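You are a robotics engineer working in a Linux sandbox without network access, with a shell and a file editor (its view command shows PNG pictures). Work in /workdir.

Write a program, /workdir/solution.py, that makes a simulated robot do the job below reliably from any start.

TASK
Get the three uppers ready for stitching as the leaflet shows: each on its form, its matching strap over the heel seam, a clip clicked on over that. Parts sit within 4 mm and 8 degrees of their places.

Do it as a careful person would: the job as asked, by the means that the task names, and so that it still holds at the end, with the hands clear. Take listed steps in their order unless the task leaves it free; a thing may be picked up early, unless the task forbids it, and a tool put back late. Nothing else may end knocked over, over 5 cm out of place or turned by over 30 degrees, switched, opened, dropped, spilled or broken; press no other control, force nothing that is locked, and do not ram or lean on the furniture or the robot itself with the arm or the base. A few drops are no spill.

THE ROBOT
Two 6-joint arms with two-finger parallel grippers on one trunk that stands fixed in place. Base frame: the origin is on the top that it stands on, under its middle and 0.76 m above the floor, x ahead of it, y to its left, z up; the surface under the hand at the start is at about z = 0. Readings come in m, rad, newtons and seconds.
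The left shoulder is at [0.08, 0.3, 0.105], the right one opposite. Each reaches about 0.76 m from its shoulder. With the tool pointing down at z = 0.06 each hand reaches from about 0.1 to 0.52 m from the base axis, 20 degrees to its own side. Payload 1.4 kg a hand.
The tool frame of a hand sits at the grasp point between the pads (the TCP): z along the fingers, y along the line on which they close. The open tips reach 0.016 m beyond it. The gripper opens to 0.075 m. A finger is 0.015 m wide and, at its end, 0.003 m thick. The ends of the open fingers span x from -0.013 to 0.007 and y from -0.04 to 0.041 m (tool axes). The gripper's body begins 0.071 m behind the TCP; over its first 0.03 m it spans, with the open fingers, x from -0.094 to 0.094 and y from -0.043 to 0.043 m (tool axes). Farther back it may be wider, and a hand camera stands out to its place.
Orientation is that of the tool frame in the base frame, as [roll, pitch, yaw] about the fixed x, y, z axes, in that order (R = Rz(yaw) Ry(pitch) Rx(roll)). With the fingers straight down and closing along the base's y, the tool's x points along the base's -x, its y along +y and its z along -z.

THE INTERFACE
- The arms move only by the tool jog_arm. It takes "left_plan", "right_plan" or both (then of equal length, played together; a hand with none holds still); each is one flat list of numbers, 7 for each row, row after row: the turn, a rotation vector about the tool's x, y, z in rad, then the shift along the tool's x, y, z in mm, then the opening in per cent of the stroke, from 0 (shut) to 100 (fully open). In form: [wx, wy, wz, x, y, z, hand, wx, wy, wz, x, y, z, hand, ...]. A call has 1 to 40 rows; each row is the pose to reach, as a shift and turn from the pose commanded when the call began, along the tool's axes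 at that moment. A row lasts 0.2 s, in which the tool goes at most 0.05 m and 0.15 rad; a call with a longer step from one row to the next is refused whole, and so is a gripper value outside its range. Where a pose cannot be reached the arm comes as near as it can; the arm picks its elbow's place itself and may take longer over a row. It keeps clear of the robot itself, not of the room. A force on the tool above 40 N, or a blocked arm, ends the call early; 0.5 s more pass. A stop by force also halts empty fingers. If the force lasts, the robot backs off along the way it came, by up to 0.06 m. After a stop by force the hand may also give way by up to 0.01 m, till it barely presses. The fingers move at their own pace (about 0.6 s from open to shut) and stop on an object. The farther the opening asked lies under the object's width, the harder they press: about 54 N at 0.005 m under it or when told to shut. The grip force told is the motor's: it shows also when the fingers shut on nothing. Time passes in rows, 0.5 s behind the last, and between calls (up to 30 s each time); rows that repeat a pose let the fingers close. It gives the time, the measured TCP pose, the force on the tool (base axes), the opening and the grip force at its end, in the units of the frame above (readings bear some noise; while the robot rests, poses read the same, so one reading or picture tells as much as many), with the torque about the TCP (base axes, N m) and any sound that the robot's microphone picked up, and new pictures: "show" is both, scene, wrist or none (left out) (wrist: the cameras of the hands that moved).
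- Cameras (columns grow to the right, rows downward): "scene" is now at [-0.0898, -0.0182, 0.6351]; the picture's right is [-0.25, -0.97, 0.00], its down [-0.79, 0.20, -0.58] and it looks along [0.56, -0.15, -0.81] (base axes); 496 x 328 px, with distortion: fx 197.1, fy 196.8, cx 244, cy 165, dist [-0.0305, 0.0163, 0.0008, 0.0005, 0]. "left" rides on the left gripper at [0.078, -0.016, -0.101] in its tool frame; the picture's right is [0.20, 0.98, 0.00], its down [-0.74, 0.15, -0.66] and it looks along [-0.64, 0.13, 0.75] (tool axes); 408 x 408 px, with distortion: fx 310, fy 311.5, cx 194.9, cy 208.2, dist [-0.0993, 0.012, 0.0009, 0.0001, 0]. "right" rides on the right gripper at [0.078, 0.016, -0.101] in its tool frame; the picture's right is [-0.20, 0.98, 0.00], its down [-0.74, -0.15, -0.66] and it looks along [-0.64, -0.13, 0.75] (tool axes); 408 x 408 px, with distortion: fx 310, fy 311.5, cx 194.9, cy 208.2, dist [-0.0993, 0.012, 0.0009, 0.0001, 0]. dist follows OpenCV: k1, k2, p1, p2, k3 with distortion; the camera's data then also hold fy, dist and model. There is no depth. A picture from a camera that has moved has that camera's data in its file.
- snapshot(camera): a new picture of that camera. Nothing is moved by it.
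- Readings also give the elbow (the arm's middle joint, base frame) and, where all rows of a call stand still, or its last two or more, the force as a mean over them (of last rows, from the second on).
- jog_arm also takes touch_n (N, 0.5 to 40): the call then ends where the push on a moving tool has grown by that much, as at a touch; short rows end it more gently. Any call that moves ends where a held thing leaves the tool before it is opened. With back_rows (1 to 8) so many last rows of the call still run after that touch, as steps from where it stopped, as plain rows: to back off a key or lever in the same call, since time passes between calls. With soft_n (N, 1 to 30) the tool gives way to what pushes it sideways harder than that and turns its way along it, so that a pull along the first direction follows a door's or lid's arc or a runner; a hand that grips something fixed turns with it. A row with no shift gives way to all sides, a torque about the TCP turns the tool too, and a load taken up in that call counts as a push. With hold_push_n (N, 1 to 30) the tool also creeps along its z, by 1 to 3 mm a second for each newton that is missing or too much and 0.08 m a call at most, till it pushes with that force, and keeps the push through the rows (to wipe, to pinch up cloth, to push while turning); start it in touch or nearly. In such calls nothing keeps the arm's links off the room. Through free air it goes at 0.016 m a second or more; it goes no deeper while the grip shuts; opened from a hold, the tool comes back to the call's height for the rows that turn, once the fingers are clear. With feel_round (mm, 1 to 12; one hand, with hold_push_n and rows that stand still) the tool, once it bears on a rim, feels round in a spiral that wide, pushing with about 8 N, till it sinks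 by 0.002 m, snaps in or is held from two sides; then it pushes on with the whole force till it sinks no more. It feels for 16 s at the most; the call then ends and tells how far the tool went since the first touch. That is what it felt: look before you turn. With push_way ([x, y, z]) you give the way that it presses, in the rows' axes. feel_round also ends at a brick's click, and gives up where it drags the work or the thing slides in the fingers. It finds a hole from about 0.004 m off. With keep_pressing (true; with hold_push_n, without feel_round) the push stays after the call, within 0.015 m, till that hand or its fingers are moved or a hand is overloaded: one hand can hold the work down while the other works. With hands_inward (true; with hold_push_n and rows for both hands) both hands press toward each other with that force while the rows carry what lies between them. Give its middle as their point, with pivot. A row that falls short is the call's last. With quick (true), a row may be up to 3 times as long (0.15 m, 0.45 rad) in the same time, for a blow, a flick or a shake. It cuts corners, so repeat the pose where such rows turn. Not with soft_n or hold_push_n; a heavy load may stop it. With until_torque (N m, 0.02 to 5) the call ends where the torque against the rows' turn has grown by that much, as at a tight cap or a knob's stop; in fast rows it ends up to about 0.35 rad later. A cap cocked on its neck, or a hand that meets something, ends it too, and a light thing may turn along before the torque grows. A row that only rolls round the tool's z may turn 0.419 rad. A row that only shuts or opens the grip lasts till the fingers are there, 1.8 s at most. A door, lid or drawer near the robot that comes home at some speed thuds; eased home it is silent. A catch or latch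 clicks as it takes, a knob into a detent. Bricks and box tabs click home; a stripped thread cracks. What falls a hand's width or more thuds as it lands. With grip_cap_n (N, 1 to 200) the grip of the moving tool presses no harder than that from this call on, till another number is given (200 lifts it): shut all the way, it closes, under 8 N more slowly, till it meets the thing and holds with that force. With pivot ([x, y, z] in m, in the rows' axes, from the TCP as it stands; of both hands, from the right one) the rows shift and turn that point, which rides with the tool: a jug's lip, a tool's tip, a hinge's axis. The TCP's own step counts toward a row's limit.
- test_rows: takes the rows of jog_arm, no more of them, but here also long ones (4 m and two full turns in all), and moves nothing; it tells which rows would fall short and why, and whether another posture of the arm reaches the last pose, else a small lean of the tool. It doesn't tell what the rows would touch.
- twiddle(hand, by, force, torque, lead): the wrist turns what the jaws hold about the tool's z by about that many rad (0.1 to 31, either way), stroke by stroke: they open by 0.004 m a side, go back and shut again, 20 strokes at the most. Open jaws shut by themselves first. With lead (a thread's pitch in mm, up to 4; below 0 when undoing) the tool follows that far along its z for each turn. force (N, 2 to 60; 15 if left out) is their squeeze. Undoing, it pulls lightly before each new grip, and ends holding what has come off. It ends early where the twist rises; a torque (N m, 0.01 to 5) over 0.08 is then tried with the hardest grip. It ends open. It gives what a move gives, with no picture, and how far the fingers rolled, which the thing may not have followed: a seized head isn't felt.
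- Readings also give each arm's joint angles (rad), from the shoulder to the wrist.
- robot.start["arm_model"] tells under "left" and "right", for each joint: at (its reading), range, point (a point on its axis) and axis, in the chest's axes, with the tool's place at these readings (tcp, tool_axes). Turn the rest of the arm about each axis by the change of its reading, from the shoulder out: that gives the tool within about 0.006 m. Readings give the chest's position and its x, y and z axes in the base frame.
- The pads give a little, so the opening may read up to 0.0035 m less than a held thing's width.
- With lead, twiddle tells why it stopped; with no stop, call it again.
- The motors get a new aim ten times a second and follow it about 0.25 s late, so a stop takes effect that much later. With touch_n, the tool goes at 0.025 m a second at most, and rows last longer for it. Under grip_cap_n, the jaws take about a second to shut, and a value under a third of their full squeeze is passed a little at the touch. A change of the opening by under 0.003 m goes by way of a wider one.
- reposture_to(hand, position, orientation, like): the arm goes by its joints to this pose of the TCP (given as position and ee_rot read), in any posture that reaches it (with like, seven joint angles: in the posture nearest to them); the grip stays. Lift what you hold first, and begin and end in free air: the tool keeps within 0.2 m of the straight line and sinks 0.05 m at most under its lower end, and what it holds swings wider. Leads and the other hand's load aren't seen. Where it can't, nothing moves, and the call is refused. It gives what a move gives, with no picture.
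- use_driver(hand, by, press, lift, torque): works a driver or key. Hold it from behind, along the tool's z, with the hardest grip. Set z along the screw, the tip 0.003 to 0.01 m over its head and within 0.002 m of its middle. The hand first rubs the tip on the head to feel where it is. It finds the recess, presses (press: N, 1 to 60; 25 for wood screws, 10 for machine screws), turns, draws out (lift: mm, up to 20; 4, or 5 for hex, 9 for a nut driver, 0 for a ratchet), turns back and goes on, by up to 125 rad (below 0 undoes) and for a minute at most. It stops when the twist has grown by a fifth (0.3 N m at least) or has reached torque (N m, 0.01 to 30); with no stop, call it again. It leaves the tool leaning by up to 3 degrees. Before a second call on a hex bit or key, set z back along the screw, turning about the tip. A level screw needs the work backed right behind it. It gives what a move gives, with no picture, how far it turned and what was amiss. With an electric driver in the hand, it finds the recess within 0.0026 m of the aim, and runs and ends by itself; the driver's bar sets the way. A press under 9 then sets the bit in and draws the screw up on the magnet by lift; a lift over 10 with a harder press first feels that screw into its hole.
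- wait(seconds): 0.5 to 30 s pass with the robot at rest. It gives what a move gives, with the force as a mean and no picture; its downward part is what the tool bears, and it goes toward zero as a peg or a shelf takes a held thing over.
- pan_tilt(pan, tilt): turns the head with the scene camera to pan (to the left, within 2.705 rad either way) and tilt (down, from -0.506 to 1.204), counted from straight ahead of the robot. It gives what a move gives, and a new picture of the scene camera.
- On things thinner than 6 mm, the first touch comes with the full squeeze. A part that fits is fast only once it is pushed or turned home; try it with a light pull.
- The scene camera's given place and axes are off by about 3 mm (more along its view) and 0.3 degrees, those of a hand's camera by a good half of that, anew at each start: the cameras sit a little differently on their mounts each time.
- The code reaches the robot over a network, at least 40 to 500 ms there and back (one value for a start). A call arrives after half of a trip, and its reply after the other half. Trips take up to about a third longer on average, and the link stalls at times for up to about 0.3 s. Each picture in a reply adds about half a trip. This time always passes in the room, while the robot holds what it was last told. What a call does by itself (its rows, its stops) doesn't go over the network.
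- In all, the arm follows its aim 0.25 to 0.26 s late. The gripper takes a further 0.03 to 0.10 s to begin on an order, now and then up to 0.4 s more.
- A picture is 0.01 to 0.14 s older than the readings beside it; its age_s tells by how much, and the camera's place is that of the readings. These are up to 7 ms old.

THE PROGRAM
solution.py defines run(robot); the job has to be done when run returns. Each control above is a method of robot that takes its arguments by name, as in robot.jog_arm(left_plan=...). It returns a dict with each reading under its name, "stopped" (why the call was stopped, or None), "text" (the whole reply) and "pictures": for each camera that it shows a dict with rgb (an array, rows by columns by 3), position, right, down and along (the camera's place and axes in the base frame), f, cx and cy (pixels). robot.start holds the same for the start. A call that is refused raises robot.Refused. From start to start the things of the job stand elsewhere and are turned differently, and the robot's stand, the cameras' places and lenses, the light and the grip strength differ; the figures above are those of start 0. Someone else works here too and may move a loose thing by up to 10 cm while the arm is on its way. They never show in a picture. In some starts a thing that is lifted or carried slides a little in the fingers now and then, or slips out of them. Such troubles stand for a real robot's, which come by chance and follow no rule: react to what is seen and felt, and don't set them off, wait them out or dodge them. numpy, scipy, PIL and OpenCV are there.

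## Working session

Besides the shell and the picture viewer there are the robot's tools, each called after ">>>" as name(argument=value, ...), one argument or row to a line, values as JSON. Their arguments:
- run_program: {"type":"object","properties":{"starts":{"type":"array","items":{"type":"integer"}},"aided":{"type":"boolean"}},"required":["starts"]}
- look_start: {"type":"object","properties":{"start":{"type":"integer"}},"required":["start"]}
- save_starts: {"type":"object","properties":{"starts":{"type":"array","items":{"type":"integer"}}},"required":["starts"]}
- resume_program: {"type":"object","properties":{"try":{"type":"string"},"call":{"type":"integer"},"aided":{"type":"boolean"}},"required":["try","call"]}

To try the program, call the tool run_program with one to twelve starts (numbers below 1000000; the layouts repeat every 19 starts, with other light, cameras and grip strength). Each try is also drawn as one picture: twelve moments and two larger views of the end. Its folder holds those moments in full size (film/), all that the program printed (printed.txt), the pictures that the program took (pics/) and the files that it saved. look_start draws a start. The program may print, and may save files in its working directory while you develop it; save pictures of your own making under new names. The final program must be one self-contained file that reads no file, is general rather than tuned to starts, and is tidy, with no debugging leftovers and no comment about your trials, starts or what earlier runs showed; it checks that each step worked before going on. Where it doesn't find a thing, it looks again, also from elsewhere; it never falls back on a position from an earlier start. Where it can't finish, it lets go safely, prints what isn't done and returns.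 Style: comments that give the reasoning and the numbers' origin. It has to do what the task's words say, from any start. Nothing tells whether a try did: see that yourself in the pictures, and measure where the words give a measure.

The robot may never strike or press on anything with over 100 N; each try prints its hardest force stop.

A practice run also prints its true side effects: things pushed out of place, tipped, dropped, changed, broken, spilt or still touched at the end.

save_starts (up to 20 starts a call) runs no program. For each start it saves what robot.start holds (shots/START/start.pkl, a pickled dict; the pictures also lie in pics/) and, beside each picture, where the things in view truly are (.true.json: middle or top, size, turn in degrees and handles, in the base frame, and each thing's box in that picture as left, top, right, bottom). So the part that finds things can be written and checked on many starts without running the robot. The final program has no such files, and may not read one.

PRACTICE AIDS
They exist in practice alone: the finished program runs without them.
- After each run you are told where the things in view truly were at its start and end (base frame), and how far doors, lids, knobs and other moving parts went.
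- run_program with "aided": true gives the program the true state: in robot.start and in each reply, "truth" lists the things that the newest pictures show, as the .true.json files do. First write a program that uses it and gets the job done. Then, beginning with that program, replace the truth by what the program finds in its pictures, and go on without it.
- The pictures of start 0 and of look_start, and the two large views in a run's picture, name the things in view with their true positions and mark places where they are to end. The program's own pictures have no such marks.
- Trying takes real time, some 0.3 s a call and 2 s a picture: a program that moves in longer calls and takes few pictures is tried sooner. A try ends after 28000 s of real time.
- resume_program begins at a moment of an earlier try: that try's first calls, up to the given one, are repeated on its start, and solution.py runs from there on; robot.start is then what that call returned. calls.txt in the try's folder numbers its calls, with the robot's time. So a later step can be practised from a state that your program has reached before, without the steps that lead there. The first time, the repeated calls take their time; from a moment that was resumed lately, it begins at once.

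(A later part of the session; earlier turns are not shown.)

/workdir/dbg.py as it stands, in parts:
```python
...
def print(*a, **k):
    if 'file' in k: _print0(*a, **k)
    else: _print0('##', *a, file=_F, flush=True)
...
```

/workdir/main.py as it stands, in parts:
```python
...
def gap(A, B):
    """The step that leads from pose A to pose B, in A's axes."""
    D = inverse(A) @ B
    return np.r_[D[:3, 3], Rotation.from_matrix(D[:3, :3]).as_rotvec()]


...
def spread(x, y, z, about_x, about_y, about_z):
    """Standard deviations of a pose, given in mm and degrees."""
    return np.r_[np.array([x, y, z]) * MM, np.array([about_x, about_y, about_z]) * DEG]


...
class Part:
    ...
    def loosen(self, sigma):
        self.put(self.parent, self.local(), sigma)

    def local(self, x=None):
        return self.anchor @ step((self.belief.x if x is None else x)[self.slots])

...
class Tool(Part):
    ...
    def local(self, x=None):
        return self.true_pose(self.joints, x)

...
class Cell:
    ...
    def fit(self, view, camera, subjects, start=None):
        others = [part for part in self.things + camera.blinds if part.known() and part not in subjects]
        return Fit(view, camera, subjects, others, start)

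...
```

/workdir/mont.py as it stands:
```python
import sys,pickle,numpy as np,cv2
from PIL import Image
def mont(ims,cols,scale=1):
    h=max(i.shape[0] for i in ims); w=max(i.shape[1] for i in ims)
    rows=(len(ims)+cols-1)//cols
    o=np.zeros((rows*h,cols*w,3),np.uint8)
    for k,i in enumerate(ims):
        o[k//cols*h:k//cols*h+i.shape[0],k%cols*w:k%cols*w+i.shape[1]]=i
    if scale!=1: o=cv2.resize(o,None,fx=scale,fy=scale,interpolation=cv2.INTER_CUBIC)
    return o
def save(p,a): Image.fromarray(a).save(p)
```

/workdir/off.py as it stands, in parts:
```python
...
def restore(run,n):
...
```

```bash
cd /workdir && cat src/p5_motion.py src/p6_cell.py dbg.py ev.sh off.py
```

```text
# ----------------------------------------------------------------------------------- motion

class Trouble(Exception):
    """A step did not work out; the text says what was seen or felt."""


STROKE = 0.075
JOINT_MARGIN = 0.02  # the arm rests up to 0.01 rad off its command; twice that is kept from a joint's end
# Points on the fingers, the gripper's body with the camera, and the wrist (tool axes).
HAND_POINTS = MM * np.array(
    [(0, y, 16) for y in (-41, 0, 41)] + [(x, y, -28) for x in (-44, 7) for y in (-52, 52)]
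    + [(x, y, z) for x in (-80, -30, 20) for y in (-60, 0, 60) for z in (-60, -100)]
    + [(x, y, z) for x in (60, 94) for y in (-35, 35) for z in (-71, -120)]
    + [(x, y, z) for x in (-85, 0) for y in (-40, 40) for z in (-160, -220)])


def clearance(points, boxes):
    """Each point's distance from the nearest box (pose, low corner, high corner); negative inside."""
    least = np.full(points.shape[:-1], np.inf)
    for T, low, high in boxes:
        local = moved(inverse(T), points)
        out = np.maximum(low - local, local - high)
        least = np.minimum(least, np.linalg.norm(np.maximum(out, 0), axis=-1) + np.minimum(out.max(-1), 0))
    return least


class Arm:
    """One arm with its gripper and camera.  All poses that it is given are true ones."""

    def __init__(self, cell, side):
        self.cell, self.side, self.held, self.opening = cell, side, None, STROKE
        belief, way = cell.belief, 1 if side == "right" else -1
        self.tool = Tool(belief, side)
        # The camera's nominal mount; at each start it sits about a millimetre off that.
        self.camera = Part(belief, side + " camera")
        self.camera.put(self.tool, frame([-0.2025 * way, 0.9793, 0], [-0.6426, -0.1329 * way, 0.7546],
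                                         [0.0778, 0.016 * way, -0.1007]), spread(1, 1, 2, 0.15, 0.15, 0.15))
        self.fingers = Part(belief, "fingers")
        self.housing = Part(belief, "housing", block((-60, 14), (-75, 75), (-100, -50), FINGER))
        self.camera.blinds = [self.fingers, self.housing]
        for part in self.camera.blinds:
            part.put(self.tool, np.eye(4), np.zeros(6))

    def read(self, reply):
        self.reading = shift(*reply[self.side + "_position"])
        self.reading[:3, :3] = Rotation.from_euler("xyz", reply[self.side + "_ee_rot"]).as_matrix()
        self.width = reply[self.side + "_grip_width"]
        self.force = np.array(reply[self.side + "_wrist_force"])
        self.tool.read(self.reading)
        self.fingers.mesh = fingers_mesh(self.width)

    def outline(self):
        """Generous blocks round the whole arm, for what it hides from the head's camera."""
        _, shoulder, elbow, wrist, _, _, tool = chain(self.side, self.tool.joints)
        return (block((-50, 50), (-50, 50), (-105, 45), FINGER).placed(shift(*SHOULDER[self.side]))
                + block((-42, 42), (-50, 50), (-42, 305), FINGER).placed(shoulder)
                + block((-95, 10), (-45, 45), (0, 280), FINGER).placed(elbow)
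                + block((-90, 45), (-50, 50), (-35, 115), FINGER).placed(wrist)
                + block((-85, 100), (-65, 65), (-170, -55), FINGER).placed(tool)
                + block((-50, 12), (-55, 55), (-55, 20), FINGER).placed(tool))

    def margin(self, *poses):
        return min(self.tool.reading_for(T)[2] for T in poses) - JOINT_MARGIN

    def within_reach(self, T):
        """The pose itself or, since the wrist cannot bend far enough higher up, with the fingers leant outward."""
        across = np.cross(T[:3, 3] - SHOULDER[self.side], [0, 0, 1])
        across = T[:3, :3].T @ across / np.linalg.norm(across)
        leant = (T @ step(np.r_[0, 0, 0, across * lean * DEG]) for lean in range(0, 46, 3))
        return next((pose for pose in leant if self.margin(pose) > 0), T)

    def jog(self, steps, **options):
        """One call; `steps` lead from where the hand is.  Tells whether a touch ended it."""
        plan = [float(v) for x in steps for v in (*x[3:], *x[:3] / MM, 100 * self.opening / STROKE)]
        reply = self.cell.call("jog_arm", **{self.side + "_plan": plan}, **options)
        if self.held and self.width < self.held.kind.thickness / 2:
            lost, self.held = self.held, None
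            lost.put(None, levelled(lost.pose()), ON_TABLE)
            raise Trouble(f"the {lost.name} has left the fingers")
        if reply["stopped"] and "touch_n" not in options:
            raise Trouble(f"the {self.side} arm was stopped: {reply['stopped']}")
        return bool(reply["stopped"])

    def follow(self, readings, **options):
        """Rows count from the hand's reading, so the arm's lag never adds up from call to call."""
        readings = list(readings) + [readings[-1]]  # the last row lets the arm come to rest
        return any(self.jog([gap(self.reading, T) for T in readings[k:k + 30]], **options)
                   for k in range(0, len(readings), 30))

    def grip(self, opening):
        self.opening = float(np.clip(opening, 0, STROKE))
        self.jog([np.zeros(6)] * 3)

    def glide(self, goal, stride=0.015, **options):
        """Go straight to `goal`."""
        goal, _, margin = self.tool.reading_for(goal)
        if margin < 0:
            raise Trouble(f"the {self.side} arm cannot reach the pose")
        way = gap(self.reading, goal)
        rows = int(max(np.linalg.norm(way[:3]) / stride, np.linalg.norm(way[3:]) / 0.08)) + 1
        return self.follow([self.reading @ step(way * (k + 1) / rows) for k in range(rows)], **options)

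    def rise(self, height):
        """Go straight up, or as far as the arm can without leaning."""
        for part in (1, 0.8, 0.6, 0.4, 0.2):
            goal = up(self.tool.pose(), height * part)
            if self.margin(goal) > -JOINT_MARGIN / 2:
                self.glide(goal, stride=0.008)
                return

    def settle(self, goal, tolerance=0.6 * MM):
        """Friction leaves the hand 1 to 3 mm off its command: steer the rest away."""
        for _ in range(5):
            error = gap(self.tool.pose(), goal)
            if np.linalg.norm(error[:3]) > 0.01 or np.linalg.norm(error[3:]) > 0.08:
                self.glide(goal)
            elif np.linalg.norm(error[:3]) > tolerance or np.linalg.norm(error[3:]) > 0.7 * DEG:
                self.jog([0.8 * error])
            else:
                return

    def lower(self, goal, stride, press=7 * MM):
        """Go down to `goal` in short calls that each steer back to the vertical line through it.

        Ends at a click, or when the hand lags `press` behind its command: the arm is a spring of
        about 1 N/mm, and a truer gauge than the force reading with the joints' friction in it.
        Then eases off.  Returns the height left over the goal, and whether something clicked."""
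        lag, clicked, now = 0., False, self.tool.pose()
        for _ in range(60):
            left = now[2, 3] - goal[2, 3]
            if left < 0.4 * MM or lag > press or clicked:
                break
            drop = min(left + 0.3 * MM, stride)
            # A gain of 0.6 sideways keeps the joints' stick and slip from swinging up.
            self.jog([np.r_[-drop * now[2, :3], 0, 0, 0] + 0.6 * gap(now, up(goal, left))])
            before, now = now, self.tool.pose()
            lag = max(0., lag + drop - (before[2, 3] - now[2, 3]))
            clicked = any(sound in str(self.cell.reply.get("heard")) for sound in ("snap", "click"))
        if lag > 3 * MM:  # up to 2 mm are the joints' friction
            self.jog([np.r_[(lag - 1.5 * MM) * now[2, :3], 0, 0, 0]])
        return left, clicked

    def body_points(self, held=None, hold=None):
        """Points (tool axes) that must stay clear, with those of a part held at pose `hold`."""
        points = HAND_POINTS.copy()
        if held:
            points[:7, 1] *= ramp(held.kind.thickness / STROKE, -0.3, 1)
            points = np.vstack([points, moved(hold, held.mesh.points[::len(held.mesh.points) // 60 + 1])])
        return points

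    def travel(self, goal):
        """Go to `goal` by the joints, on the shortest of some routes that keeps clear of things."""
        def joints_for(T):
            joints = self.tool.reading_for(self.within_reach(T))[1]
            return np.clip(joints, JOINT_LOW + JOINT_MARGIN, JOINT_HIGH - JOINT_MARGIN)

        def raised(T, height):
            return up(T, max(height - T[2, 3], 0))

        start, boxes = self.tool.pose(), self.cell.obstacles(self.held)
        points = self.body_points(self.held, self.held.local() if self.held else None)
        routes = []
        for height, radius in itertools.product((0, 0.10, 0.13, 0.16, 0.2), (None, 0.3, 0.24)):
            stops = [joints_for(raised(T, height)) for T in (start, goal)]
            if radius:  # draw the hand in on the way, as round the leaflet's edge
                between = [self.tool.true_pose(stops[0] + (stops[1] - stops[0]) * part) for part in (0.2, 0.8)]
                outs = [T[:2, 3] - SHOULDER[self.side][:2] for T in between]
                stops[1:1] = [joints_for(shift(*out * (radius / np.linalg.norm(out) - 1)) @ T)
                              for T, out in zip(between, outs)]
            stops = [self.tool.joints] + stops + [joints_for(goal)]
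            path = np.vstack([np.linspace(a, b, int(abs(b - a).max() / 0.05) + 2)[1:] for a, b in zip(stops, stops[1:])])
            swept = np.array([moved(self.tool.true_pose(joints), points) for joints in path])
            tight = np.maximum(0.03 - clearance(swept, boxes).min(1), 0) / 0.01
            routes.append((np.sum(tight ** 3) + abs(np.diff(stops, axis=0)).sum(), stops))
        stops = min(routes, key=lambda route: route[0])[1]
        readings = []
        for a, b in zip(stops, stops[1:]):
            # Rows of 35 mm and 0.11 rad leave room for the lag below the 50 mm and 0.15 rad allowed.
            fine = [chain(self.side, joints)[-1] for joints in np.linspace(a, b, 11)]
            hops = np.array([gap(A, B) for A, B in zip(fine, fine[1:])]) * 10 / np.repeat([0.035, 0.11], 3)
            rows = int(np.linalg.norm(hops.reshape(-1, 3), axis=1).max()) + 1
            readings += [chain(self.side, joints)[-1] for joints in np.linspace(a, b, rows + 1)[1:]]
        self.follow(readings)

    def park(self, swing=None, reach=0.3):
        """Wait high above the table, turned by `swing` degrees about the shoulder or else aside."""
        if swing is None:
            swing = -50 if self.side == "right" else 35
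        goal = shift(*SHOULDER[self.side][:2]) @ turn(Z, swing * DEG) @ shift(reach, 0, 0.17) @ pointing(0, 22)
        if apart(self.tool.pose(), goal)[0] > 0.03:
            self.travel(goal)


# ------------------------------------------------------------------------------- the cell

GOOD = 0.6  # share of borders matched: a right fit has over 0.7, a wrong one under 0.5
# Swing (degrees) and reach of the right and the left arm, and the head's pan, for views past the arms.
LOOKOUTS = [((), (), 0), ((50, 0.45), (), -0.7),
            ((-75, 0.42), (70, 0.42), 0.15), ((70, 0.45), (70, 0.42), -0.95)]


class Cell:
    """The robot and what it knows of the things round it."""

    def __init__(self, robot):
        self.robot, self.belief = robot, Belief()
        self.arms = {side: Arm(self, side) for side in ("right", "left")}
        self.head = Part(self.belief, "head camera")
        self.shade = Part(self.belief, "robot")
        self.shade.anchor, self.head.blinds = np.eye(4), [self.shade]
        self.board = self.new("board", board_mesh(), WOOD)
        self.holder = self.new("holder", holder_mesh(), WOOD)
        self.uppers = {paint: self.new(f"{NAMES[paint]} upper", upper_mesh(paint), paint, UPPER_KIND) for paint in SEAT}
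        self.straps = {paint: self.new(f"{NAMES[paint]} strap", ribbon(STRAP, STRAP_THICKNESS, paint), paint, STRAP_KIND)
                       for paint in SEAT}
        self.clips = [self.new("clip", clip_mesh(), YELLOW, CLIP_KIND) for _ in CLIP_SLOTS]
        self.things = [self.board, self.holder, *self.uppers.values(), *self.straps.values(), *self.clips]
        for clip, slot in zip(self.clips, CLIP_SLOTS):
            clip.put(self.holder, slot, ON_EDGE)
        self.read(robot.start)

    def new(self, name, mesh, paint, kind=None):
        part = Part(self.belief, name, mesh, paint)
        part.kind = kind
        return part

    def read(self, reply):
        self.reply = reply
        for arm in self.arms.values():
            arm.read(reply)

    def call(self, control, **arguments):
        try:
            reply = getattr(self.robot, control)(**arguments)
        except self.robot.Refused as refusal:
            raise Trouble(f"{control} was refused: {refusal}") from None
        if "right_position" in reply:  # a snapshot comes without readings
            self.read(reply)
        return reply

    def riders(self, part):
        return [thing for thing in self.things if thing.parent is part and thing.anchor is not None]

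    def obstacles(self, *but):
        """Boxes round everything that the hands and what they hold must not meet."""
        boxes = [(shift(z=-1), -np.ones(3) * [2, 2, 1], np.ones(3) * [2, 2, 1]),  # the table
                 (shift(), np.array([-0.3, -0.045, 0]), np.array([0.045, 0.045, 1]))]  # the head's pole
        for shoulder in SHOULDER.values():  # each arm's foot plate and first two joints
            boxes += [(shift(*shoulder[:2]), np.array([-0.05, -0.1, 0]), np.array([0.05, 0.1, 0.025])),
                      (shift(*shoulder[:2]), np.array([-0.05, -0.05, 0]), np.array([0.055, 0.05, 0.15]))]
        if self.board.known():  # the leaflet stands behind the board's toe end and leans away from it
            boxes.append((self.board.pose() @ shift(0, 0.155) @ turn(X, -15 * DEG),
                          np.array([-0.24, 0, -0.05]), np.array([0.24, 0.2, 0.3])))
        return boxes + [(thing.pose(), thing.mesh.points.min(0), thing.mesh.points.max(0))
                        for thing in self.things if thing.known() and thing not in but]

    # -- looking

    def fit(self, view, camera, subjects, start=None):
        others = [part for part in self.things + camera.blinds if part.known() and part not in subjects]
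        return Fit(view, camera, subjects, others, start)

    def hidden(self, view, camera):
        """Which pixels the robot itself covers."""
        grid = np.stack(np.meshgrid(*[np.arange(1, size, 3) for size in view.size]), -1)
        back = inverse(camera.pose())
        owner = cast([(part.mesh, back @ part.pose()) for part in camera.blinds], view.rays(grid))[2]
        covered = (owner >= 0).reshape(grid.shape[:2]).astype(np.uint8)
        return cv2.resize(covered, tuple(view.size), interpolation=cv2.INTER_NEAREST) > 0

    def search(self, view, camera, part, poses, shifts, sigma):
        """Try the part at all `poses` and `shifts` (its own axes); keep the best if it is convincing.

        Without a `sigma` for the part's new pose, the part is where it was and the camera is not."""
        riders, hidden = self.riders(part), self.hidden(view, camera)

        def match(T, offsets, x=None):
            back = inverse(camera.pose(x))
            items = [(part.mesh, back @ T)] + [(rider.mesh, back @ T @ rider.local()) for rider in riders]
            scores = scan(view, items, offsets @ (back @ T)[:3, :3].T, hidden)
            return scores.max(), T @ shift(*offsets[scores.argmax()])

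        # The head's camera shows so few borders that the painted areas must bear them out.
        before, rated, least = part.anchor, [], 0.35 if camera is self.head else 0.03
        base = inverse(part.parent.pose()) if part.parent else np.eye(4)
        for area, T in sorted((match(T, shifts) for T in poses), key=lambda hit: -hit[0])[:5]:
            if area > least / 3:
                if sigma is not None:
                    part.put(part.parent, base @ T, sigma)
                fit = self.fit(view, camera, [part], inverse(camera.pose()) @ T if sigma is None else None)
                area = match(part.pose(fit.x), np.zeros((1, 3)), fit.x)[0]
                if fit.share(part) > GOOD and area > least:
                    rated.append((area * fit.share(part), part.anchor, fit))
        part.anchor = before
        if rated:
            _, part.anchor, fit = max(rated, key=lambda choice: choice[0])
            fit.accept()
        return bool(rated)

    def spot(self, view, part):
        """Look for a part all over the table in a picture of the head's camera."""
        eye = self.head.pose()
        blobs = cv2.GaussianBlur(view.maps[part.paint] * ~self.hidden(view, self.head), (0, 0), 3.5)
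        v, u = np.nonzero((blobs == cv2.dilate(blobs, np.ones((17, 17)))) & (blobs > 0.25))
        rays = view.rays(np.c_[u, v][np.argsort(-blobs[v, u])]) @ eye[:3, :3].T
        seeds = eye[:3, 3] + rays * ((0.02 - eye[2, 3]) / np.minimum(rays[:, 2:], -1e-3))
        # Board and holder must be within the right arm's reach; the left can hand uppers on to it.
        reach = 0.82 if part in self.uppers.values() else 0.6
        seeds = [seed for seed in seeds if seed[0] > -0.05 and np.linalg.norm(seed - SHOULDER["right"]) < reach][:5]
        # The blob may lie anywhere on the part.
        poses = [shift(*seed[:2]) @ turn(Z, yaw * DEG) for seed in seeds for yaw in range(0, 360, 15)]
        return self.search(view, self.head, part, poses, grid_of(*part.mesh.points.max(0)[:2]), ON_TABLE)

    def overview(self, picture):
        """The view of the head's camera, with the robot as it stands in it."""
        view, self.head.anchor = View(picture), frame(picture["right"], picture["along"], picture["position"])
        foot = block((-45, 45), (-45, 45), (0, 40), FINGER)  # of the head's pole, which slants backward
        self.shade.mesh = foot + self.arms["right"].outline() + self.arms["left"].outline()
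        return view

    def find(self, *parts):
        """Find parts with the head's camera, moving the arms out of its way."""
        for part in parts:
            part.put(None, None, ON_TABLE)
        for right, left, pan in LOOKOUTS:
            self.arms["left"].park(*left)
            self.arms["right"].park(*right)
            view = self.overview(self.call("pan_tilt", pan=pan, tilt=0.98)["pictures"]["scene"])
            for part in parts:
                if not part.known() and self.spot(view, part):
                    part.loosen(ON_TABLE)  # this camera's place is itself some millimetres off
            if all(part.known() for part in parts):
                return
        raise Trouble("not found: " + ", ".join(part.name for part in parts if not part.known()))

    def snap(self, arm):
        self.view = View(self.call("snapshot", camera=arm.side)["pictures"][arm.side])

    def look(self, arm, *wanted, again=False):
        """Fit parts in a picture of the hand's camera; returns those that are not as expected.

        What rides on them, the board and the empty fingers are fitted too: they tie down the camera."""
        if not again:
            self.snap(arm)
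        riders = [rider for part in wanted if part is not self.board for rider in self.riders(part)]
        subjects = list(dict.fromkeys([*wanted, *riders, self.board] + ([] if arm.held else [arm.fingers])))
        while subjects:
            fit = self.fit(self.view, arm.camera, subjects)
            wrong = [part for part in subjects if fit.share(part) < GOOD and fit.shown[part] > 5]
            if not wrong:
                fit.accept()
                break
            subjects.remove(min(wrong, key=fit.share))
        return [part for part in wanted if part not in subjects or fit.share(part) < GOOD]


def grid_of(x, y):
    """Some 400 shifts that cover so much to either side."""
    pitch = np.sqrt(x * y) / 10
    return np.array([(a, b, 0) for a in np.arange(-x, x + pitch / 2, pitch) for b in np.arange(-y, y + pitch / 2, pitch)])


# ---- development only
import pickle as _pk, time as _tm, traceback as _tb
np.set_printoptions(precision=1, suppress=True, linewidth=200)
_LOG, _N = [], [0]
def _draw(fit, k=2):
    v = fit.view; im = cv2.resize((255*(v.rgb/255)**0.75).astype(np.uint8), None, fx=k, fy=k, interpolation=cv2.INTER_CUBIC)
    for part, o in zip(fit.subjects, fit.outlines):
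        T = inverse(fit.camera.pose(fit.x)) @ part.pose(fit.x); uv = v.pixel(moved(T, o.points)); e = abs(o.misses(T)[0])
        for u, m, c in zip(uv, e, o.clear):
            cv2.circle(im, tuple(np.round(((u+.5)*k-.5)*16).astype(int)), 13, (0, 255, 0) if c > 0.3 and m < 1 else (255, 0, 255), -1, cv2.LINE_AA, 4)
    return im[::-1, ::-1].copy() if 'head' not in fit.camera.name else im
_F = open('trace.txt', 'w')
def _t(*a): print(*a, file=_F, flush=True)
_fit0 = Cell.fit
_PARTS, _STATES = [], {}
_pinit0 = Part.__init__
def _pinit(self, *a, **k): _pinit0(self, *a, **k); _PARTS.append(self)
Part.__init__ = _pinit
def _ix(p): return None if p is None else _PARTS.index(p)
def _fit(self, view, camera, subjects, start=None):
    _STATES[_N[0]+1] = dict(x=self.belief.x.copy(), P=self.belief.P.astype(np.float32), parts=[(_ix(p.parent), p.anchor) for p in _PARTS], call=len(_LOG),
        arms={s: (a.tool.joints, a.width, _ix(a.held)) for s, a in self.arms.items()}, camera=_ix(camera), subjects=[_ix(p) for p in subjects], start=start)
    f = _fit0(self, view, camera, subjects, start); _N[0] += 1
    _t(f'  fit{_N[0]} c{len(_LOG)}', ' '.join(f'{p.name}:{f.matched[p]}/{f.shown[p]}' for p in subjects), 'cam', gap(camera.pose(), camera.pose(f.x))*[1e3, 1e3, 1e3, 57, 57, 57])
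    cv2.imwrite(f'fit{_N[0]:03d}.jpg', _draw(f)[..., ::-1], [cv2.IMWRITE_JPEG_QUALITY, 88])
    return f
Cell.fit = _fit
_call0 = Cell.call
def _call(self, control, **k):
    r = _call0(self, control, **k); _LOG.append((control, k, dict(r)))
    odd = [l for l in r['text'].split('\n') if not l.startswith(('left_', 'right_', 'chest', 'head', 'time', 'right joints', 'left joints'))]
    if control == 'jog_arm':
        s = 'right' if 'right_plan' in k else 'left'; a = self.arms[s]
        _t(f'c{len(_LOG)} t{r["time"]:.0f} {s[0]} n{len(k[s+"_plan"])//7}', a.tool.pose()[:3, 3]*1e3, 'F', a.force, f'w{a.width*1e3:.1f}', *odd)
    elif odd and control != 'snapshot': _t(control, *odd)
    return r
Cell.call = _call
_init0 = Cell.__init__
def _init(self, robot): _init0(self, robot); globals()['_CELL'] = self
Cell.__init__ = _init
_print0 = print
def print(*a, **k):
    if 'file' in k: _print0(*a, **k)
    else: _print0('##', *a, file=_F, flush=True)
_run0 = run
def run(robot):
    t = _tm.process_time()
    try: _run0(robot)
    except Exception: _print0(_tb.format_exc().strip().split('\n')[-1]); print('\n'.join(l for l in _tb.format_exc().split('\n') if '^^' not in l and '~~' not in l)[-500:])
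    _print0(*[l.strip()[3:] for l in open('trace.txt') if l.startswith(('## Trying', '## Not', '## All'))][:6], sep=' | ')
    for p in _CELL.things:
        if p.known(): _t('END', p.name, p.pose()[:3, 3]*1e3, round(heading(p.pose())/DEG, 1), p.parent and p.parent.name)
    _t('arm', _CELL.belief.x[_CELL.arms['right'].tool.slots][12:]/DEG)
    print('calls', len(_LOG), 'cpu', round(_tm.process_time()-t), 'time', _CELL.reply['time'])
    _pk.dump((dict(robot.start), _LOG), open('log.pkl', 'wb')); _pk.dump(_STATES, open('states.pkl', 'wb'))
#!/bin/bash
# events of a run prefix: ev.sh 013
for d in runs/$1_start*; do echo "== $d $(grep '## calls' $d/trace.txt)"; grep -n "## Trying\|## Not\|Error\|Trouble\|stopped\|short\|heard: [^s]\|reach" $d/trace.txt | cut -c1-${2:-190} | head -${3:-6}; done
"""Restore the state before a fit of a run: cell, view, camera, subjects = restore(run, n)."""
import pickle,numpy as np,cv2,types
import main as M
from main import *
from PIL import Image
from mont import mont,save
np.set_printoptions(precision=1, suppress=True, linewidth=200)
U=np.array([1e3,1e3,1e3,57.3,57.3,57.3])
PARTS=[]
_p=Part.__init__
def _pi(s,*a,**k): _p(s,*a,**k); PARTS.append(s)
Part.__init__=_pi
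_c={}
def load(run):
    if run not in _c: _c[run]=(pickle.load(open(f'/workdir/runs/{run}/log.pkl','rb')),pickle.load(open(f'/workdir/runs/{run}/states.pkl','rb')))
    return _c[run]
def restore(run,n):
    (start,log),states=load(run); st=states[n]; PARTS.clear()
    cell=Cell(types.SimpleNamespace(start=start))
    cell.belief.x=st['x'].copy(); cell.belief.P=st['P'].astype(float)
    for p,(par,anc) in zip(PARTS,st['parts']): p.parent=None if par is None else PARTS[par]; p.anchor=anc
    for s,(j,w,h) in st['arms'].items():
        a=cell.arms[s]; a.tool.joints=j; a.width=w; a.held=None if h is None else PARTS[h]; a.fingers.mesh=fingers_mesh(w); a.reading=chain(s,j)[-1]
    cam=PARTS[st['camera']]; name=cam.name.split()[0].replace('head','scene')
    pic=next(r['pictures'][name] for _,_,r in log[:st['call']][::-1] if name in (r.get('pictures') or {}))
    view=cell.overview(pic) if name=='scene' else View(pic)
    return cell,view,cam,[PARTS[k] for k in st['subjects']]
def draw(fit,k=2,gamma=0.75,r=13):
    v = fit.view; im = cv2.resize((255*(v.rgb/255)**gamma).astype(np.uint8), None, fx=k, fy=k, interpolation=cv2.INTER_CUBIC)
    for part, o in zip(fit.subjects, fit.outlines):
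        T = inverse(fit.camera.pose(fit.x)) @ part.pose(fit.x); uv = v.pixel(moved(T, o.points)); e = abs(o.misses(T)[0])
        for u, m, c, s in zip(uv, e, o.clear, o.sure):
            cv2.circle(im, tuple(np.round(((u+.5)*k-.5)*16).astype(int)), r, (0, 255, 0) if c > 0.3 and m < 1 else (255, 0, 255) if s else (0,255,255), -1, cv2.LINE_AA, 4)
    return im[::-1, ::-1].copy() if 'head' not in fit.camera.name else im
def crop(fit,part,k=5,half=70,**kw):
    im=draw(fit,k,**kw); T=inverse(fit.camera.pose(fit.x))@part.pose(fit.x)
    c=fit.view.size-1-fit.view.pixel(moved(T,part.mesh.points.mean(0))); c=np.clip(c,half,fit.view.size-half).astype(int)
    return im[(c[1]-half)*k:(c[1]+half)*k,(c[0]-half)*k:(c[0]+half)*k]
```

```bash
cd /workdir && ./ev.sh 014 220 12; grep -n "## " runs/014_start12/trace.txt | cut -c1-200 | head -40
```

```text
== runs/014_start0 ## calls 264 cpu 147 time 422.6
243:## Trying again: the red strap is not on the holder.
252:## Trying again: the red strap is not on the holder.
342:## Trying again: the red upper has moved.
356:## Trying again: the red upper has moved.
364:c261 t419 r n2 [ 213.7 -110.8   93.4] F [-1.3 -0.6  7.3] w8.6 stops so far: 1, the hardest at 40 N stopped in row 2 (right hand): the force on the tool passed its limit at 40 N (the readings are from after the stop);
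365:## Trying again: the right arm was stopped: stopped in row 2 (right hand): the force on the tool passed its limit at 40 N (the readings are from after the stop); the commanded pose is now the measured one.
381:## Trying again: the red upper is not where it was seen.
389:ValueError: matmul: Input operand 0 does not have enough dimensions (has 0, gufunc core with signature (n?,k),(k,m?)->(n?,m?) requires 1)
== runs/014_start1 ## calls 372 cpu 166 time 676.4
135:## Trying again: the red upper is not seen in the fingers.
145:## Trying again: the red upper is not seen in the fingers.
155:## Trying again: the red upper is not seen in the fingers.
165:## Trying again: the red upper is not seen in the fingers.
== runs/014_start12 ## calls 170 cpu 116 time 355.7
92:## Trying again: the blue upper is not where it was seen.
195:## Trying again: the red upper is not seen in the fingers.
200:## Trying again: the red upper is not seen in the fingers.
205:## Trying again: the red upper is not seen in the fingers.
210:## Trying again: the red upper is not seen in the fingers.
215:## Trying again: the red upper is not seen in the fingers.
220:## Trying again: the red upper is not seen in the fingers.
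225:## Trying again: the red upper is not seen in the fingers.
230:## Trying again: the red upper is not seen in the fingers.
235:## Trying again: the red upper is not seen in the fingers.
240:## Trying again: the red upper is not seen in the fingers.
248:    raise Trouble("no tries left")
== runs/014_start7 ## calls 176 cpu 111 time 326.4
71:c42 t119 r n9 [ 311.1 -235.3  147.2] F [ 0.  -0.6  0.6] w0.0 heard: thud stopped in row 8 (right hand): the held thing left the tool; the commanded pose is now the measured one
72:## Trying again: the black upper has left the fingers.
81:## Trying again: the black upper is not where it was expected.
215:## Trying again: the red strap is not on the holder.
223:## Trying again: the red strap is not on the holder.
248:c175 t323 r n23 [ 272.5 -478.3  221.7] F [-1.8  0.4 -1.8] w0.0 heard: thud stopped in row 10 (right hand): the held thing left the tool; the commanded pose is now the measured one
249:## Trying again: the red strap has left the fingers.
263:AttributeError: 'NoneType' object has no attribute 'local'
65:## hold black upper [-31.9   0.   25.7] [-0.9  0.3  0.1  0.3  0.7  0.1] []
68:## hold black upper [-32.3   0.9  25.6] [-0.1 -0.  -0.2 -0.1 -0.1  0. ] []
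75:## hold black upper [-32.2   1.   25.8] [-0.   0.   0.   0.  -0.1  0. ] []
81:## lowered black upper -0.2 False [-0.5  0.1 -0.2 -0.1 -0.2  0.2]
87:## rests black upper [ 0.   0.   0.3 -0.1 -0.  -0.1]
92:## Trying again: the blue upper is not where it was seen.
117:## hold blue upper [-32.2   0.   26.6] [-0.8  0.4  0.1  0.   0.8 -0.1] []
120:## hold blue upper [-32.7   0.8  26.6] [-0.1  0.   0.2  0.1 -0.1  0. ] []
124:## hold blue upper [-32.7   0.9  26.4] [ 0.1  0.   0.1  0.  -0.1 -0. ] []
130:## lowered blue upper 0.2 False [-0.   0.5 -0.8  0.1 -0.2 -0. ]
151:## hold blue upper [-30.8   0.   28.2] [-0.6  0.8  0.9  0.1  0.2 -0.6] []
154:## hold blue upper [-31.7   0.6  27.4] [-0.  -0.  -0.1 -0.1 -0.2  0. ] []
161:## hold blue upper [-31.7   0.6  27.5] [-0.   0.   0.1  0.  -0.1  0. ] []
172:## lowered blue upper 0.9 False [-1.1  0.3 -1.5 -0.  -0.2 -0.1]
178:## rests blue upper [-0.6  0.4  1.4  0.   0.  -0.2]
195:## Trying again: the red upper is not seen in the fingers.
200:## Trying again: the red upper is not seen in the fingers.
205:## Trying again: the red upper is not seen in the fingers.
210:## Trying again: the red upper is not seen in the fingers.
215:## Trying again: the red upper is not seen in the fingers.
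220:## Trying again: the red upper is not seen in the fingers.
225:## Trying again: the red upper is not seen in the fingers.
230:## Trying again: the red upper is not seen in the fingers.
235:## Trying again: the red upper is not seen in the fingers.
240:## Trying again: the red upper is not seen in the fingers.
242:## Traceback (most recent call last):
260:## calls 170 cpu 116 time 355.7
```

```bash
cd /workdir && sed -n 176,200p runs/014_start12/trace.txt | cut -c1-200; sed -n 118,180p runs/014_start1/trace.txt | cut -c1-200; cat show.py
```

```text
c127 t270 r n21 [ 232.9 -347.5  124.2] F [-0.3  0.   0.5] w74.5
  fit68 c128 blue upper:281/284 board:63/65 fingers:139/140 cam [ 0.2  1.   1.   0.  -0.1 -0.1]
## rests blue upper [-0.6  0.4  1.4  0.   0.  -0.2]
c129 t276 r n18 [ 534.8 -518.2  102.2] F [0.4 0.4 0.2] w74.5
  fit69 c130 red upper:262/287 board:0/0 fingers:152/152 cam [-0.9 -1.9  3.9  0.2 -0.4 -0.2]
c131 t279 r n3 [ 531.6 -516.8   77. ] F [ 2.6 -1.8  0.7] w74.5
c132 t280 r n1 [ 531.2 -516.4   78.5] F [-1.4  0.2 -1.9] w74.5
  fit70 c133 red upper:277/314 board:0/0 fingers:174/175 cam [ 0.  -0.3  0.3 -0.1 -0.1 -0.1]
c134 t283 r n1 [ 531.7 -516.9   66.5] F [ 1.6 -1.1  0.8] w74.5
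c135 t284 r n1 [ 530.7 -515.5   51.8] F [ 1.9 -2.3  0.5] w74.5
c136 t285 r n1 [ 532.3 -516.6   44.5] F [-1.4 -0.2 -0.5] w74.5
c137 t286 r n1 [ 531.8 -516.1   37.1] F [ 0.4 -1.2  0.7] w74.5
c138 t287 r n1 [ 531.9 -516.    37.1] F [ 0.7 -0.9  0.6] w74.5
  fit71 c139 red upper:283/322 board:0/0 fingers:174/175 cam [ 0.1 -0.3  0.2 -0.  -0.1 -0.1]
c140 t290 r n3 [ 532.7 -515.4   42.4] F [-0.7  0.1 -0.9] w53.6
c141 t292 r n6 [ 531.6 -514.8   71.9] F [-0.9  0.9 -1.5] w53.6
  fit72 c142 red upper:66/308 board:0/0 cam [-0.  0.  0. -0.  0.  0.]
  fit73 c142 board:0/0 cam [0. 0. 0. 0. 0. 0.]
  fit74 c142 red upper:58/317 cam [-0.  0.  0. -0.  0.  0.]
## Trying again: the red upper is not seen in the fingers.
c143 t297 r n6 [ 531.1 -514.7  106.2] F [-2.6  1.7 -1.6] w53.6
c144 t304 r n27 [ 311.5 -120.    84.6] F [ 0.5 -0.6 -0.5] w53.5
  fit75 c145 red upper:80/309 board:8/8 cam [ 0.   0.1  0.  -0.   0.1 -0. ]
  fit76 c145 board:8/8 cam [-0.   0.1 -0.  -0.   0.  -0. ]
## Trying again: the red upper is not seen in the fingers.
## rests blue upper [ 0.4  1.2  0.4 -0.   0.3 -0.1]
c83 t208 r n15 [ 467.4 -648.4   93.2] F [ 0.5 -1.1  1.1] w74.9
  fit51 c84 red upper:236/281 board:0/0 fingers:183/184 cam [ 0.7 -2.7  0.8  0.1 -0.  -0.3]
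c85 t211 r n3 [ 468.4 -648.3   73.4] F [-2.7  2.9 -1.4] w74.9
c86 t212 r n1 [ 469.4 -647.5   71.3] F [-3.3  2.9 -1.2] w74.9
  fit52 c87 red upper:293/325 board:0/0 fingers:183/184 cam [ 0.  -0.1 -0.  -0.1 -0.  -0. ]
c88 t215 r n1 [ 468.5 -648.1   59.8] F [-2.4  1.8 -0.2] w74.9
c89 t216 r n1 [ 469.2 -648.    51. ] F [ 0.8 -1.1  0.1] w74.9
c90 t217 r n1 [ 467.6 -647.3   34.2] F [ 1.8 -2.  -0.1] w74.9
c91 t218 r n1 [ 467.8 -648.6   28.5] F [-0.3  1.4  0. ] w74.9
  fit53 c92 red upper:311/426 board:0/0 fingers:137/154 cam [ 0.2 -0.5 -0.1 -0.  -0.  -0.1]
c93 t222 r n3 [ 468.9 -647.6   28.4] F [ 1.  -0.7  0.9] w53.6
c94 t224 r n4 [ 469.4 -647.8   52.1] F [-1.   1.7 -0.2] w53.6
  fit54 c95 red upper:195/368 board:0/0 cam [-0.  0.  0.  0.  0. -0.]
  fit55 c95 board:0/0 cam [0. 0. 0. 0. 0. 0.]
  fit56 c95 red upper:129/377 cam [ 0.  0.  0.  0. -0.  0.]
  fit57 c95 red upper:77/371 cam [ 0.  0.  0.  0. -0.  0.]
## Trying again: the red upper is not seen in the fingers.
c96 t235 r n30 [ 303.9 -216.3   78.3] F [ 0.7  0.  -0.2] w53.6
c97 t236 r n1 [ 302.5 -216.1   75. ] F [1.2 0.  0.4] w53.6
  fit58 c98 red upper:168/369 board:0/0 cam [-0.  0. -0. -0.  0. -0.]
  fit59 c98 board:1/1 cam [-0.  0. -0. -0. -0. -0.]
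  fit60 c98 red upper:179/369 cam [-0.  0.  0.  0.  0. -0.]
  fit61 c98 red upper:176/364 cam [-0.  0.  0.  0.  0. -0.]
  fit62 c98 red upper:180/366 cam [-0.  0.  0.  0.  0.  0.]
  fit63 c98 red upper:162/390 cam [-0.  0.  0.  0.  0. -0.]
  fit64 c98 red upper:169/372 cam [-0.  0. -0.  0.  0.  0.]
## Trying again: the red upper is not seen in the fingers.
c99 t244 r n6 [ 302.  -216.6  110.4] F [-0.8 -1.2 -0.7] w53.4
c100 t246 r n4 [ 303.9 -215.4   79.1] F [ 0.3 -0.1 -0.2] w53.4
  fit65 c101 red upper:173/364 board:1/1 cam [-0.  0.  0.  0.  0.  0.]
  fit66 c101 board:2/2 cam [-0. -0. -0.  0. -0.  0.]
  fit67 c101 red upper:106/409 cam [-0.  0.  0.  0.  0. -0.]
  fit68 c101 red upper:206/367 cam [-0.  0.  0.  0.  0. -0.]
  fit69 c101 red upper:185/369 cam [-0.  0.  0.  0.  0. -0.]
  fit70 c101 red upper:185/372 cam [-0.  0.  0.  0.  0. -0.]
  fit71 c101 red upper:175/367 cam [-0.  0. -0.  0.  0.  0.]
## Trying again: the red upper is not seen in the fingers.
c102 t255 r n6 [ 303.6 -214.8  114.4] F [-0.4  0.9 -1.1] w53.4
c103 t257 r n4 [ 303.3 -214.6   81. ] F [ 0.2 -0.3  0.3] w53.4
  fit72 c104 red upper:165/367 board:1/1 cam [-0.  0. -0. -0.  0. -0.]
  fit73 c104 board:2/2 cam [-0. -0. -0.  0. -0.  0.]
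  fit74 c104 red upper:208/380 cam [-0.  0.  0.  0.  0. -0.]
  fit75 c104 red upper:219/377 cam [-0.  0.  0.  0.  0. -0.]
  fit76 c104 red upper:191/374 cam [-0.  0.  0.  0.  0. -0.]
  fit77 c104 red upper:103/392 cam [ 0.  0.  0.  0. -0. -0.]
  fit78 c104 red upper:180/370 cam [-0.  0. -0.  0.  0. -0.]
## Trying again: the red upper is not seen in the fingers.
c105 t266 r n6 [ 301.1 -215.4  115.1] F [ 0.4 -0.2 -0.1] w53.4
c106 t268 r n4 [ 304.  -214.7   79.7] F [-1.4 -0.2  0.4] w53.4
  fit79 c107 red upper:178/378 board:0/0 cam [-0. -0.  0.  0.  0.  0.]
  fit80 c107 board:0/0 cam [-0. -0.  0.  0.  0.  0.]
  fit81 c107 red upper:104/415 cam [ 0.  0.  0.  0. -0. -0.]
  fit82 c107 red upper:213/372 cam [-0.  0.  0.  0.  0. -0.]
  fit83 c107 red upper:191/378 cam [-0.  0.  0.  0.  0. -0.]
  fit84 c107 red upper:258/373 cam [-0.  0.  0.  0.  0. -0.]
  fit85 c107 red upper:186/378 cam [-0.  0. -0.  0.  0. -0.]
## hold red upper [ 6.8 -0.1 70.8] [ 1.4  4.4 47.2 23.5 -7.1 -1.8] ['red upper']
c108 t276 r n3 [ 302.8 -218.8   57.6] F [-1.1  0.5 -0.5] w53.4
c109 t277 r n1 [ 302.6 -218.3   57.4] F [ 0.3  0.  -0.2] w53.4
c110 t278 r n1 [ 302.8 -218.3   57.5] F [-1.5 -0.2 -1. ] w53.4
c111 t279 r n1 [ 302.9 -218.3   57.6] F [-0.6 -0.1 -0.6] w53.4
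c112 t280 r n1 [ 302.9 -218.3   57.6] F [ 0.1  0.6 -0.3] w53.4
import sys,numpy as np,cv2
from PIL import Image
from mont import *
# usage: show.py out cols scale flip files...
out,cols,scale,flip=sys.argv[1],int(sys.argv[2]),float(sys.argv[3]),int(sys.argv[4])
ims=[]
for f in sys.argv[5:]:
    a=np.array(Image.open(f).convert('RGB'))
    if flip and 'scene' not in f: a=a[::-1,::-1].copy()
    a=cv2.resize(a,None,fx=scale,fy=scale,interpolation=cv2.INTER_CUBIC)
    cv2.putText(a,f.split('/')[-1][:-4],(4,16),0,0.5,(255,255,0),1)
    ims.append(a)
save(out,mont(ims,cols))
```

```bash
cd /workdir && python3 show.py v/a.png 3 0.6 0 runs/014_start12/fit071.jpg runs/014_start12/fit072.jpg runs/014_start12/fit075.jpg runs/014_start1/fit053.jpg runs/014_start1/fit054.jpg runs/014_start1/fit058.jpg
```

```text
(no output)
```

View /workdir/v/a.png

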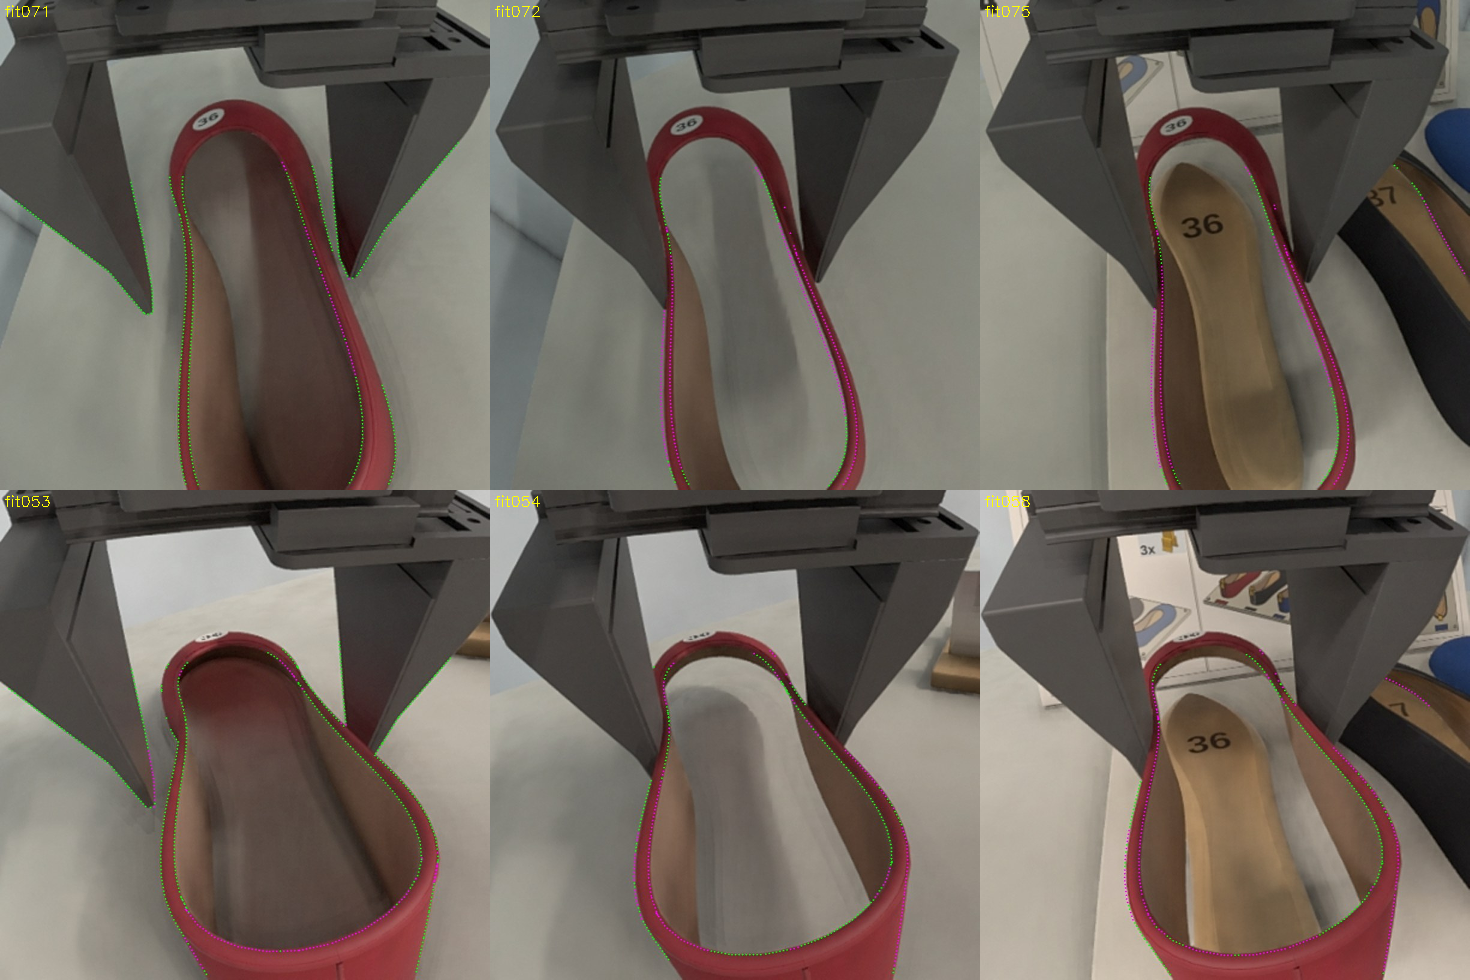

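```bash
cd /workdir && cat > t7.py <<'E'
from off import *
for run,n in [('014_start12',72),('014_start12',75),('014_start1',54),('014_start1',58)]:
    cell,view,cam,subs=restore(run,n)
    p=subs[0]; print(run,n,'prior',gap(np.eye(4),p.local())*U, 'sig',np.sqrt(np.diag(cell.belief.P)[p.slots])*U)
    for sig in [spread(0.5, 2, 3, 2.5, 1.5, 1.5),spread(2,2,3,2.5,5,2),spread(3,3,3,4,8,3)]:
        cell,view,cam,subs=restore(run,n); p=subs[0]
        p.loosen(sig)
        f=cell.fit(view,cam,[p]); print('   ',f.matched[p],f.shown[p],f.x[p.slots]*U)
E
python3 t7.py
```

```text
014_start12 72 prior [ -36.1    0.    38.7 -127.   127.     0.6] sig [0.5 2.  3.  2.5 1.5 1.5]
    66 308 [ 1.9  1.9 -3.9  0.2 -7.8  0.1]
    215 314 [ 3.  -0.3 -1.9  0.7 -9.6  0.7]
    212 314 [ 3.1 -0.2 -1.8  0.7 -9.8  0.8]
014_start12 75 prior [ -36.1    0.    38.7 -127.   127.     0.6] sig [0.5 2.  3.  2.5 1.5 1.5]
    80 309 [ 2.1  1.8 -3.5 -0.1 -8.5  0.5]
    226 310 [ 3.1  0.  -2.1  0.5 -9.9  1. ]
    228 312 [  3.1   0.   -2.1   0.4 -10.    1. ]
014_start1 54 prior [ -27.6    0.    36.8  118.8 -118.8  -16.7] sig [0.5 2.  3.  2.5 1.5 1.5]
    195 368 [ 1.8 -0.6 -0.2 -0.1 -7.6 -0.6]
    325 368 [ 2.1 -0.5 -0.   0.  -7.7 -0.6]
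    326 367 [ 2.1 -0.5 -0.   0.  -7.7 -0.6]
014_start1 58 prior [ -27.6    0.    36.8  118.8 -118.8  -16.7] sig [0.5 2.  3.  2.5 1.5 1.5]
    169 369 [ 1.5 -0.3  0.2  0.2 -7.8 -0.3]
    305 365 [ 2.  -0.4  0.1  0.1 -7.8 -0.5]
    305 365 [ 2.  -0.4  0.1  0.1 -7.8 -0.5]
```

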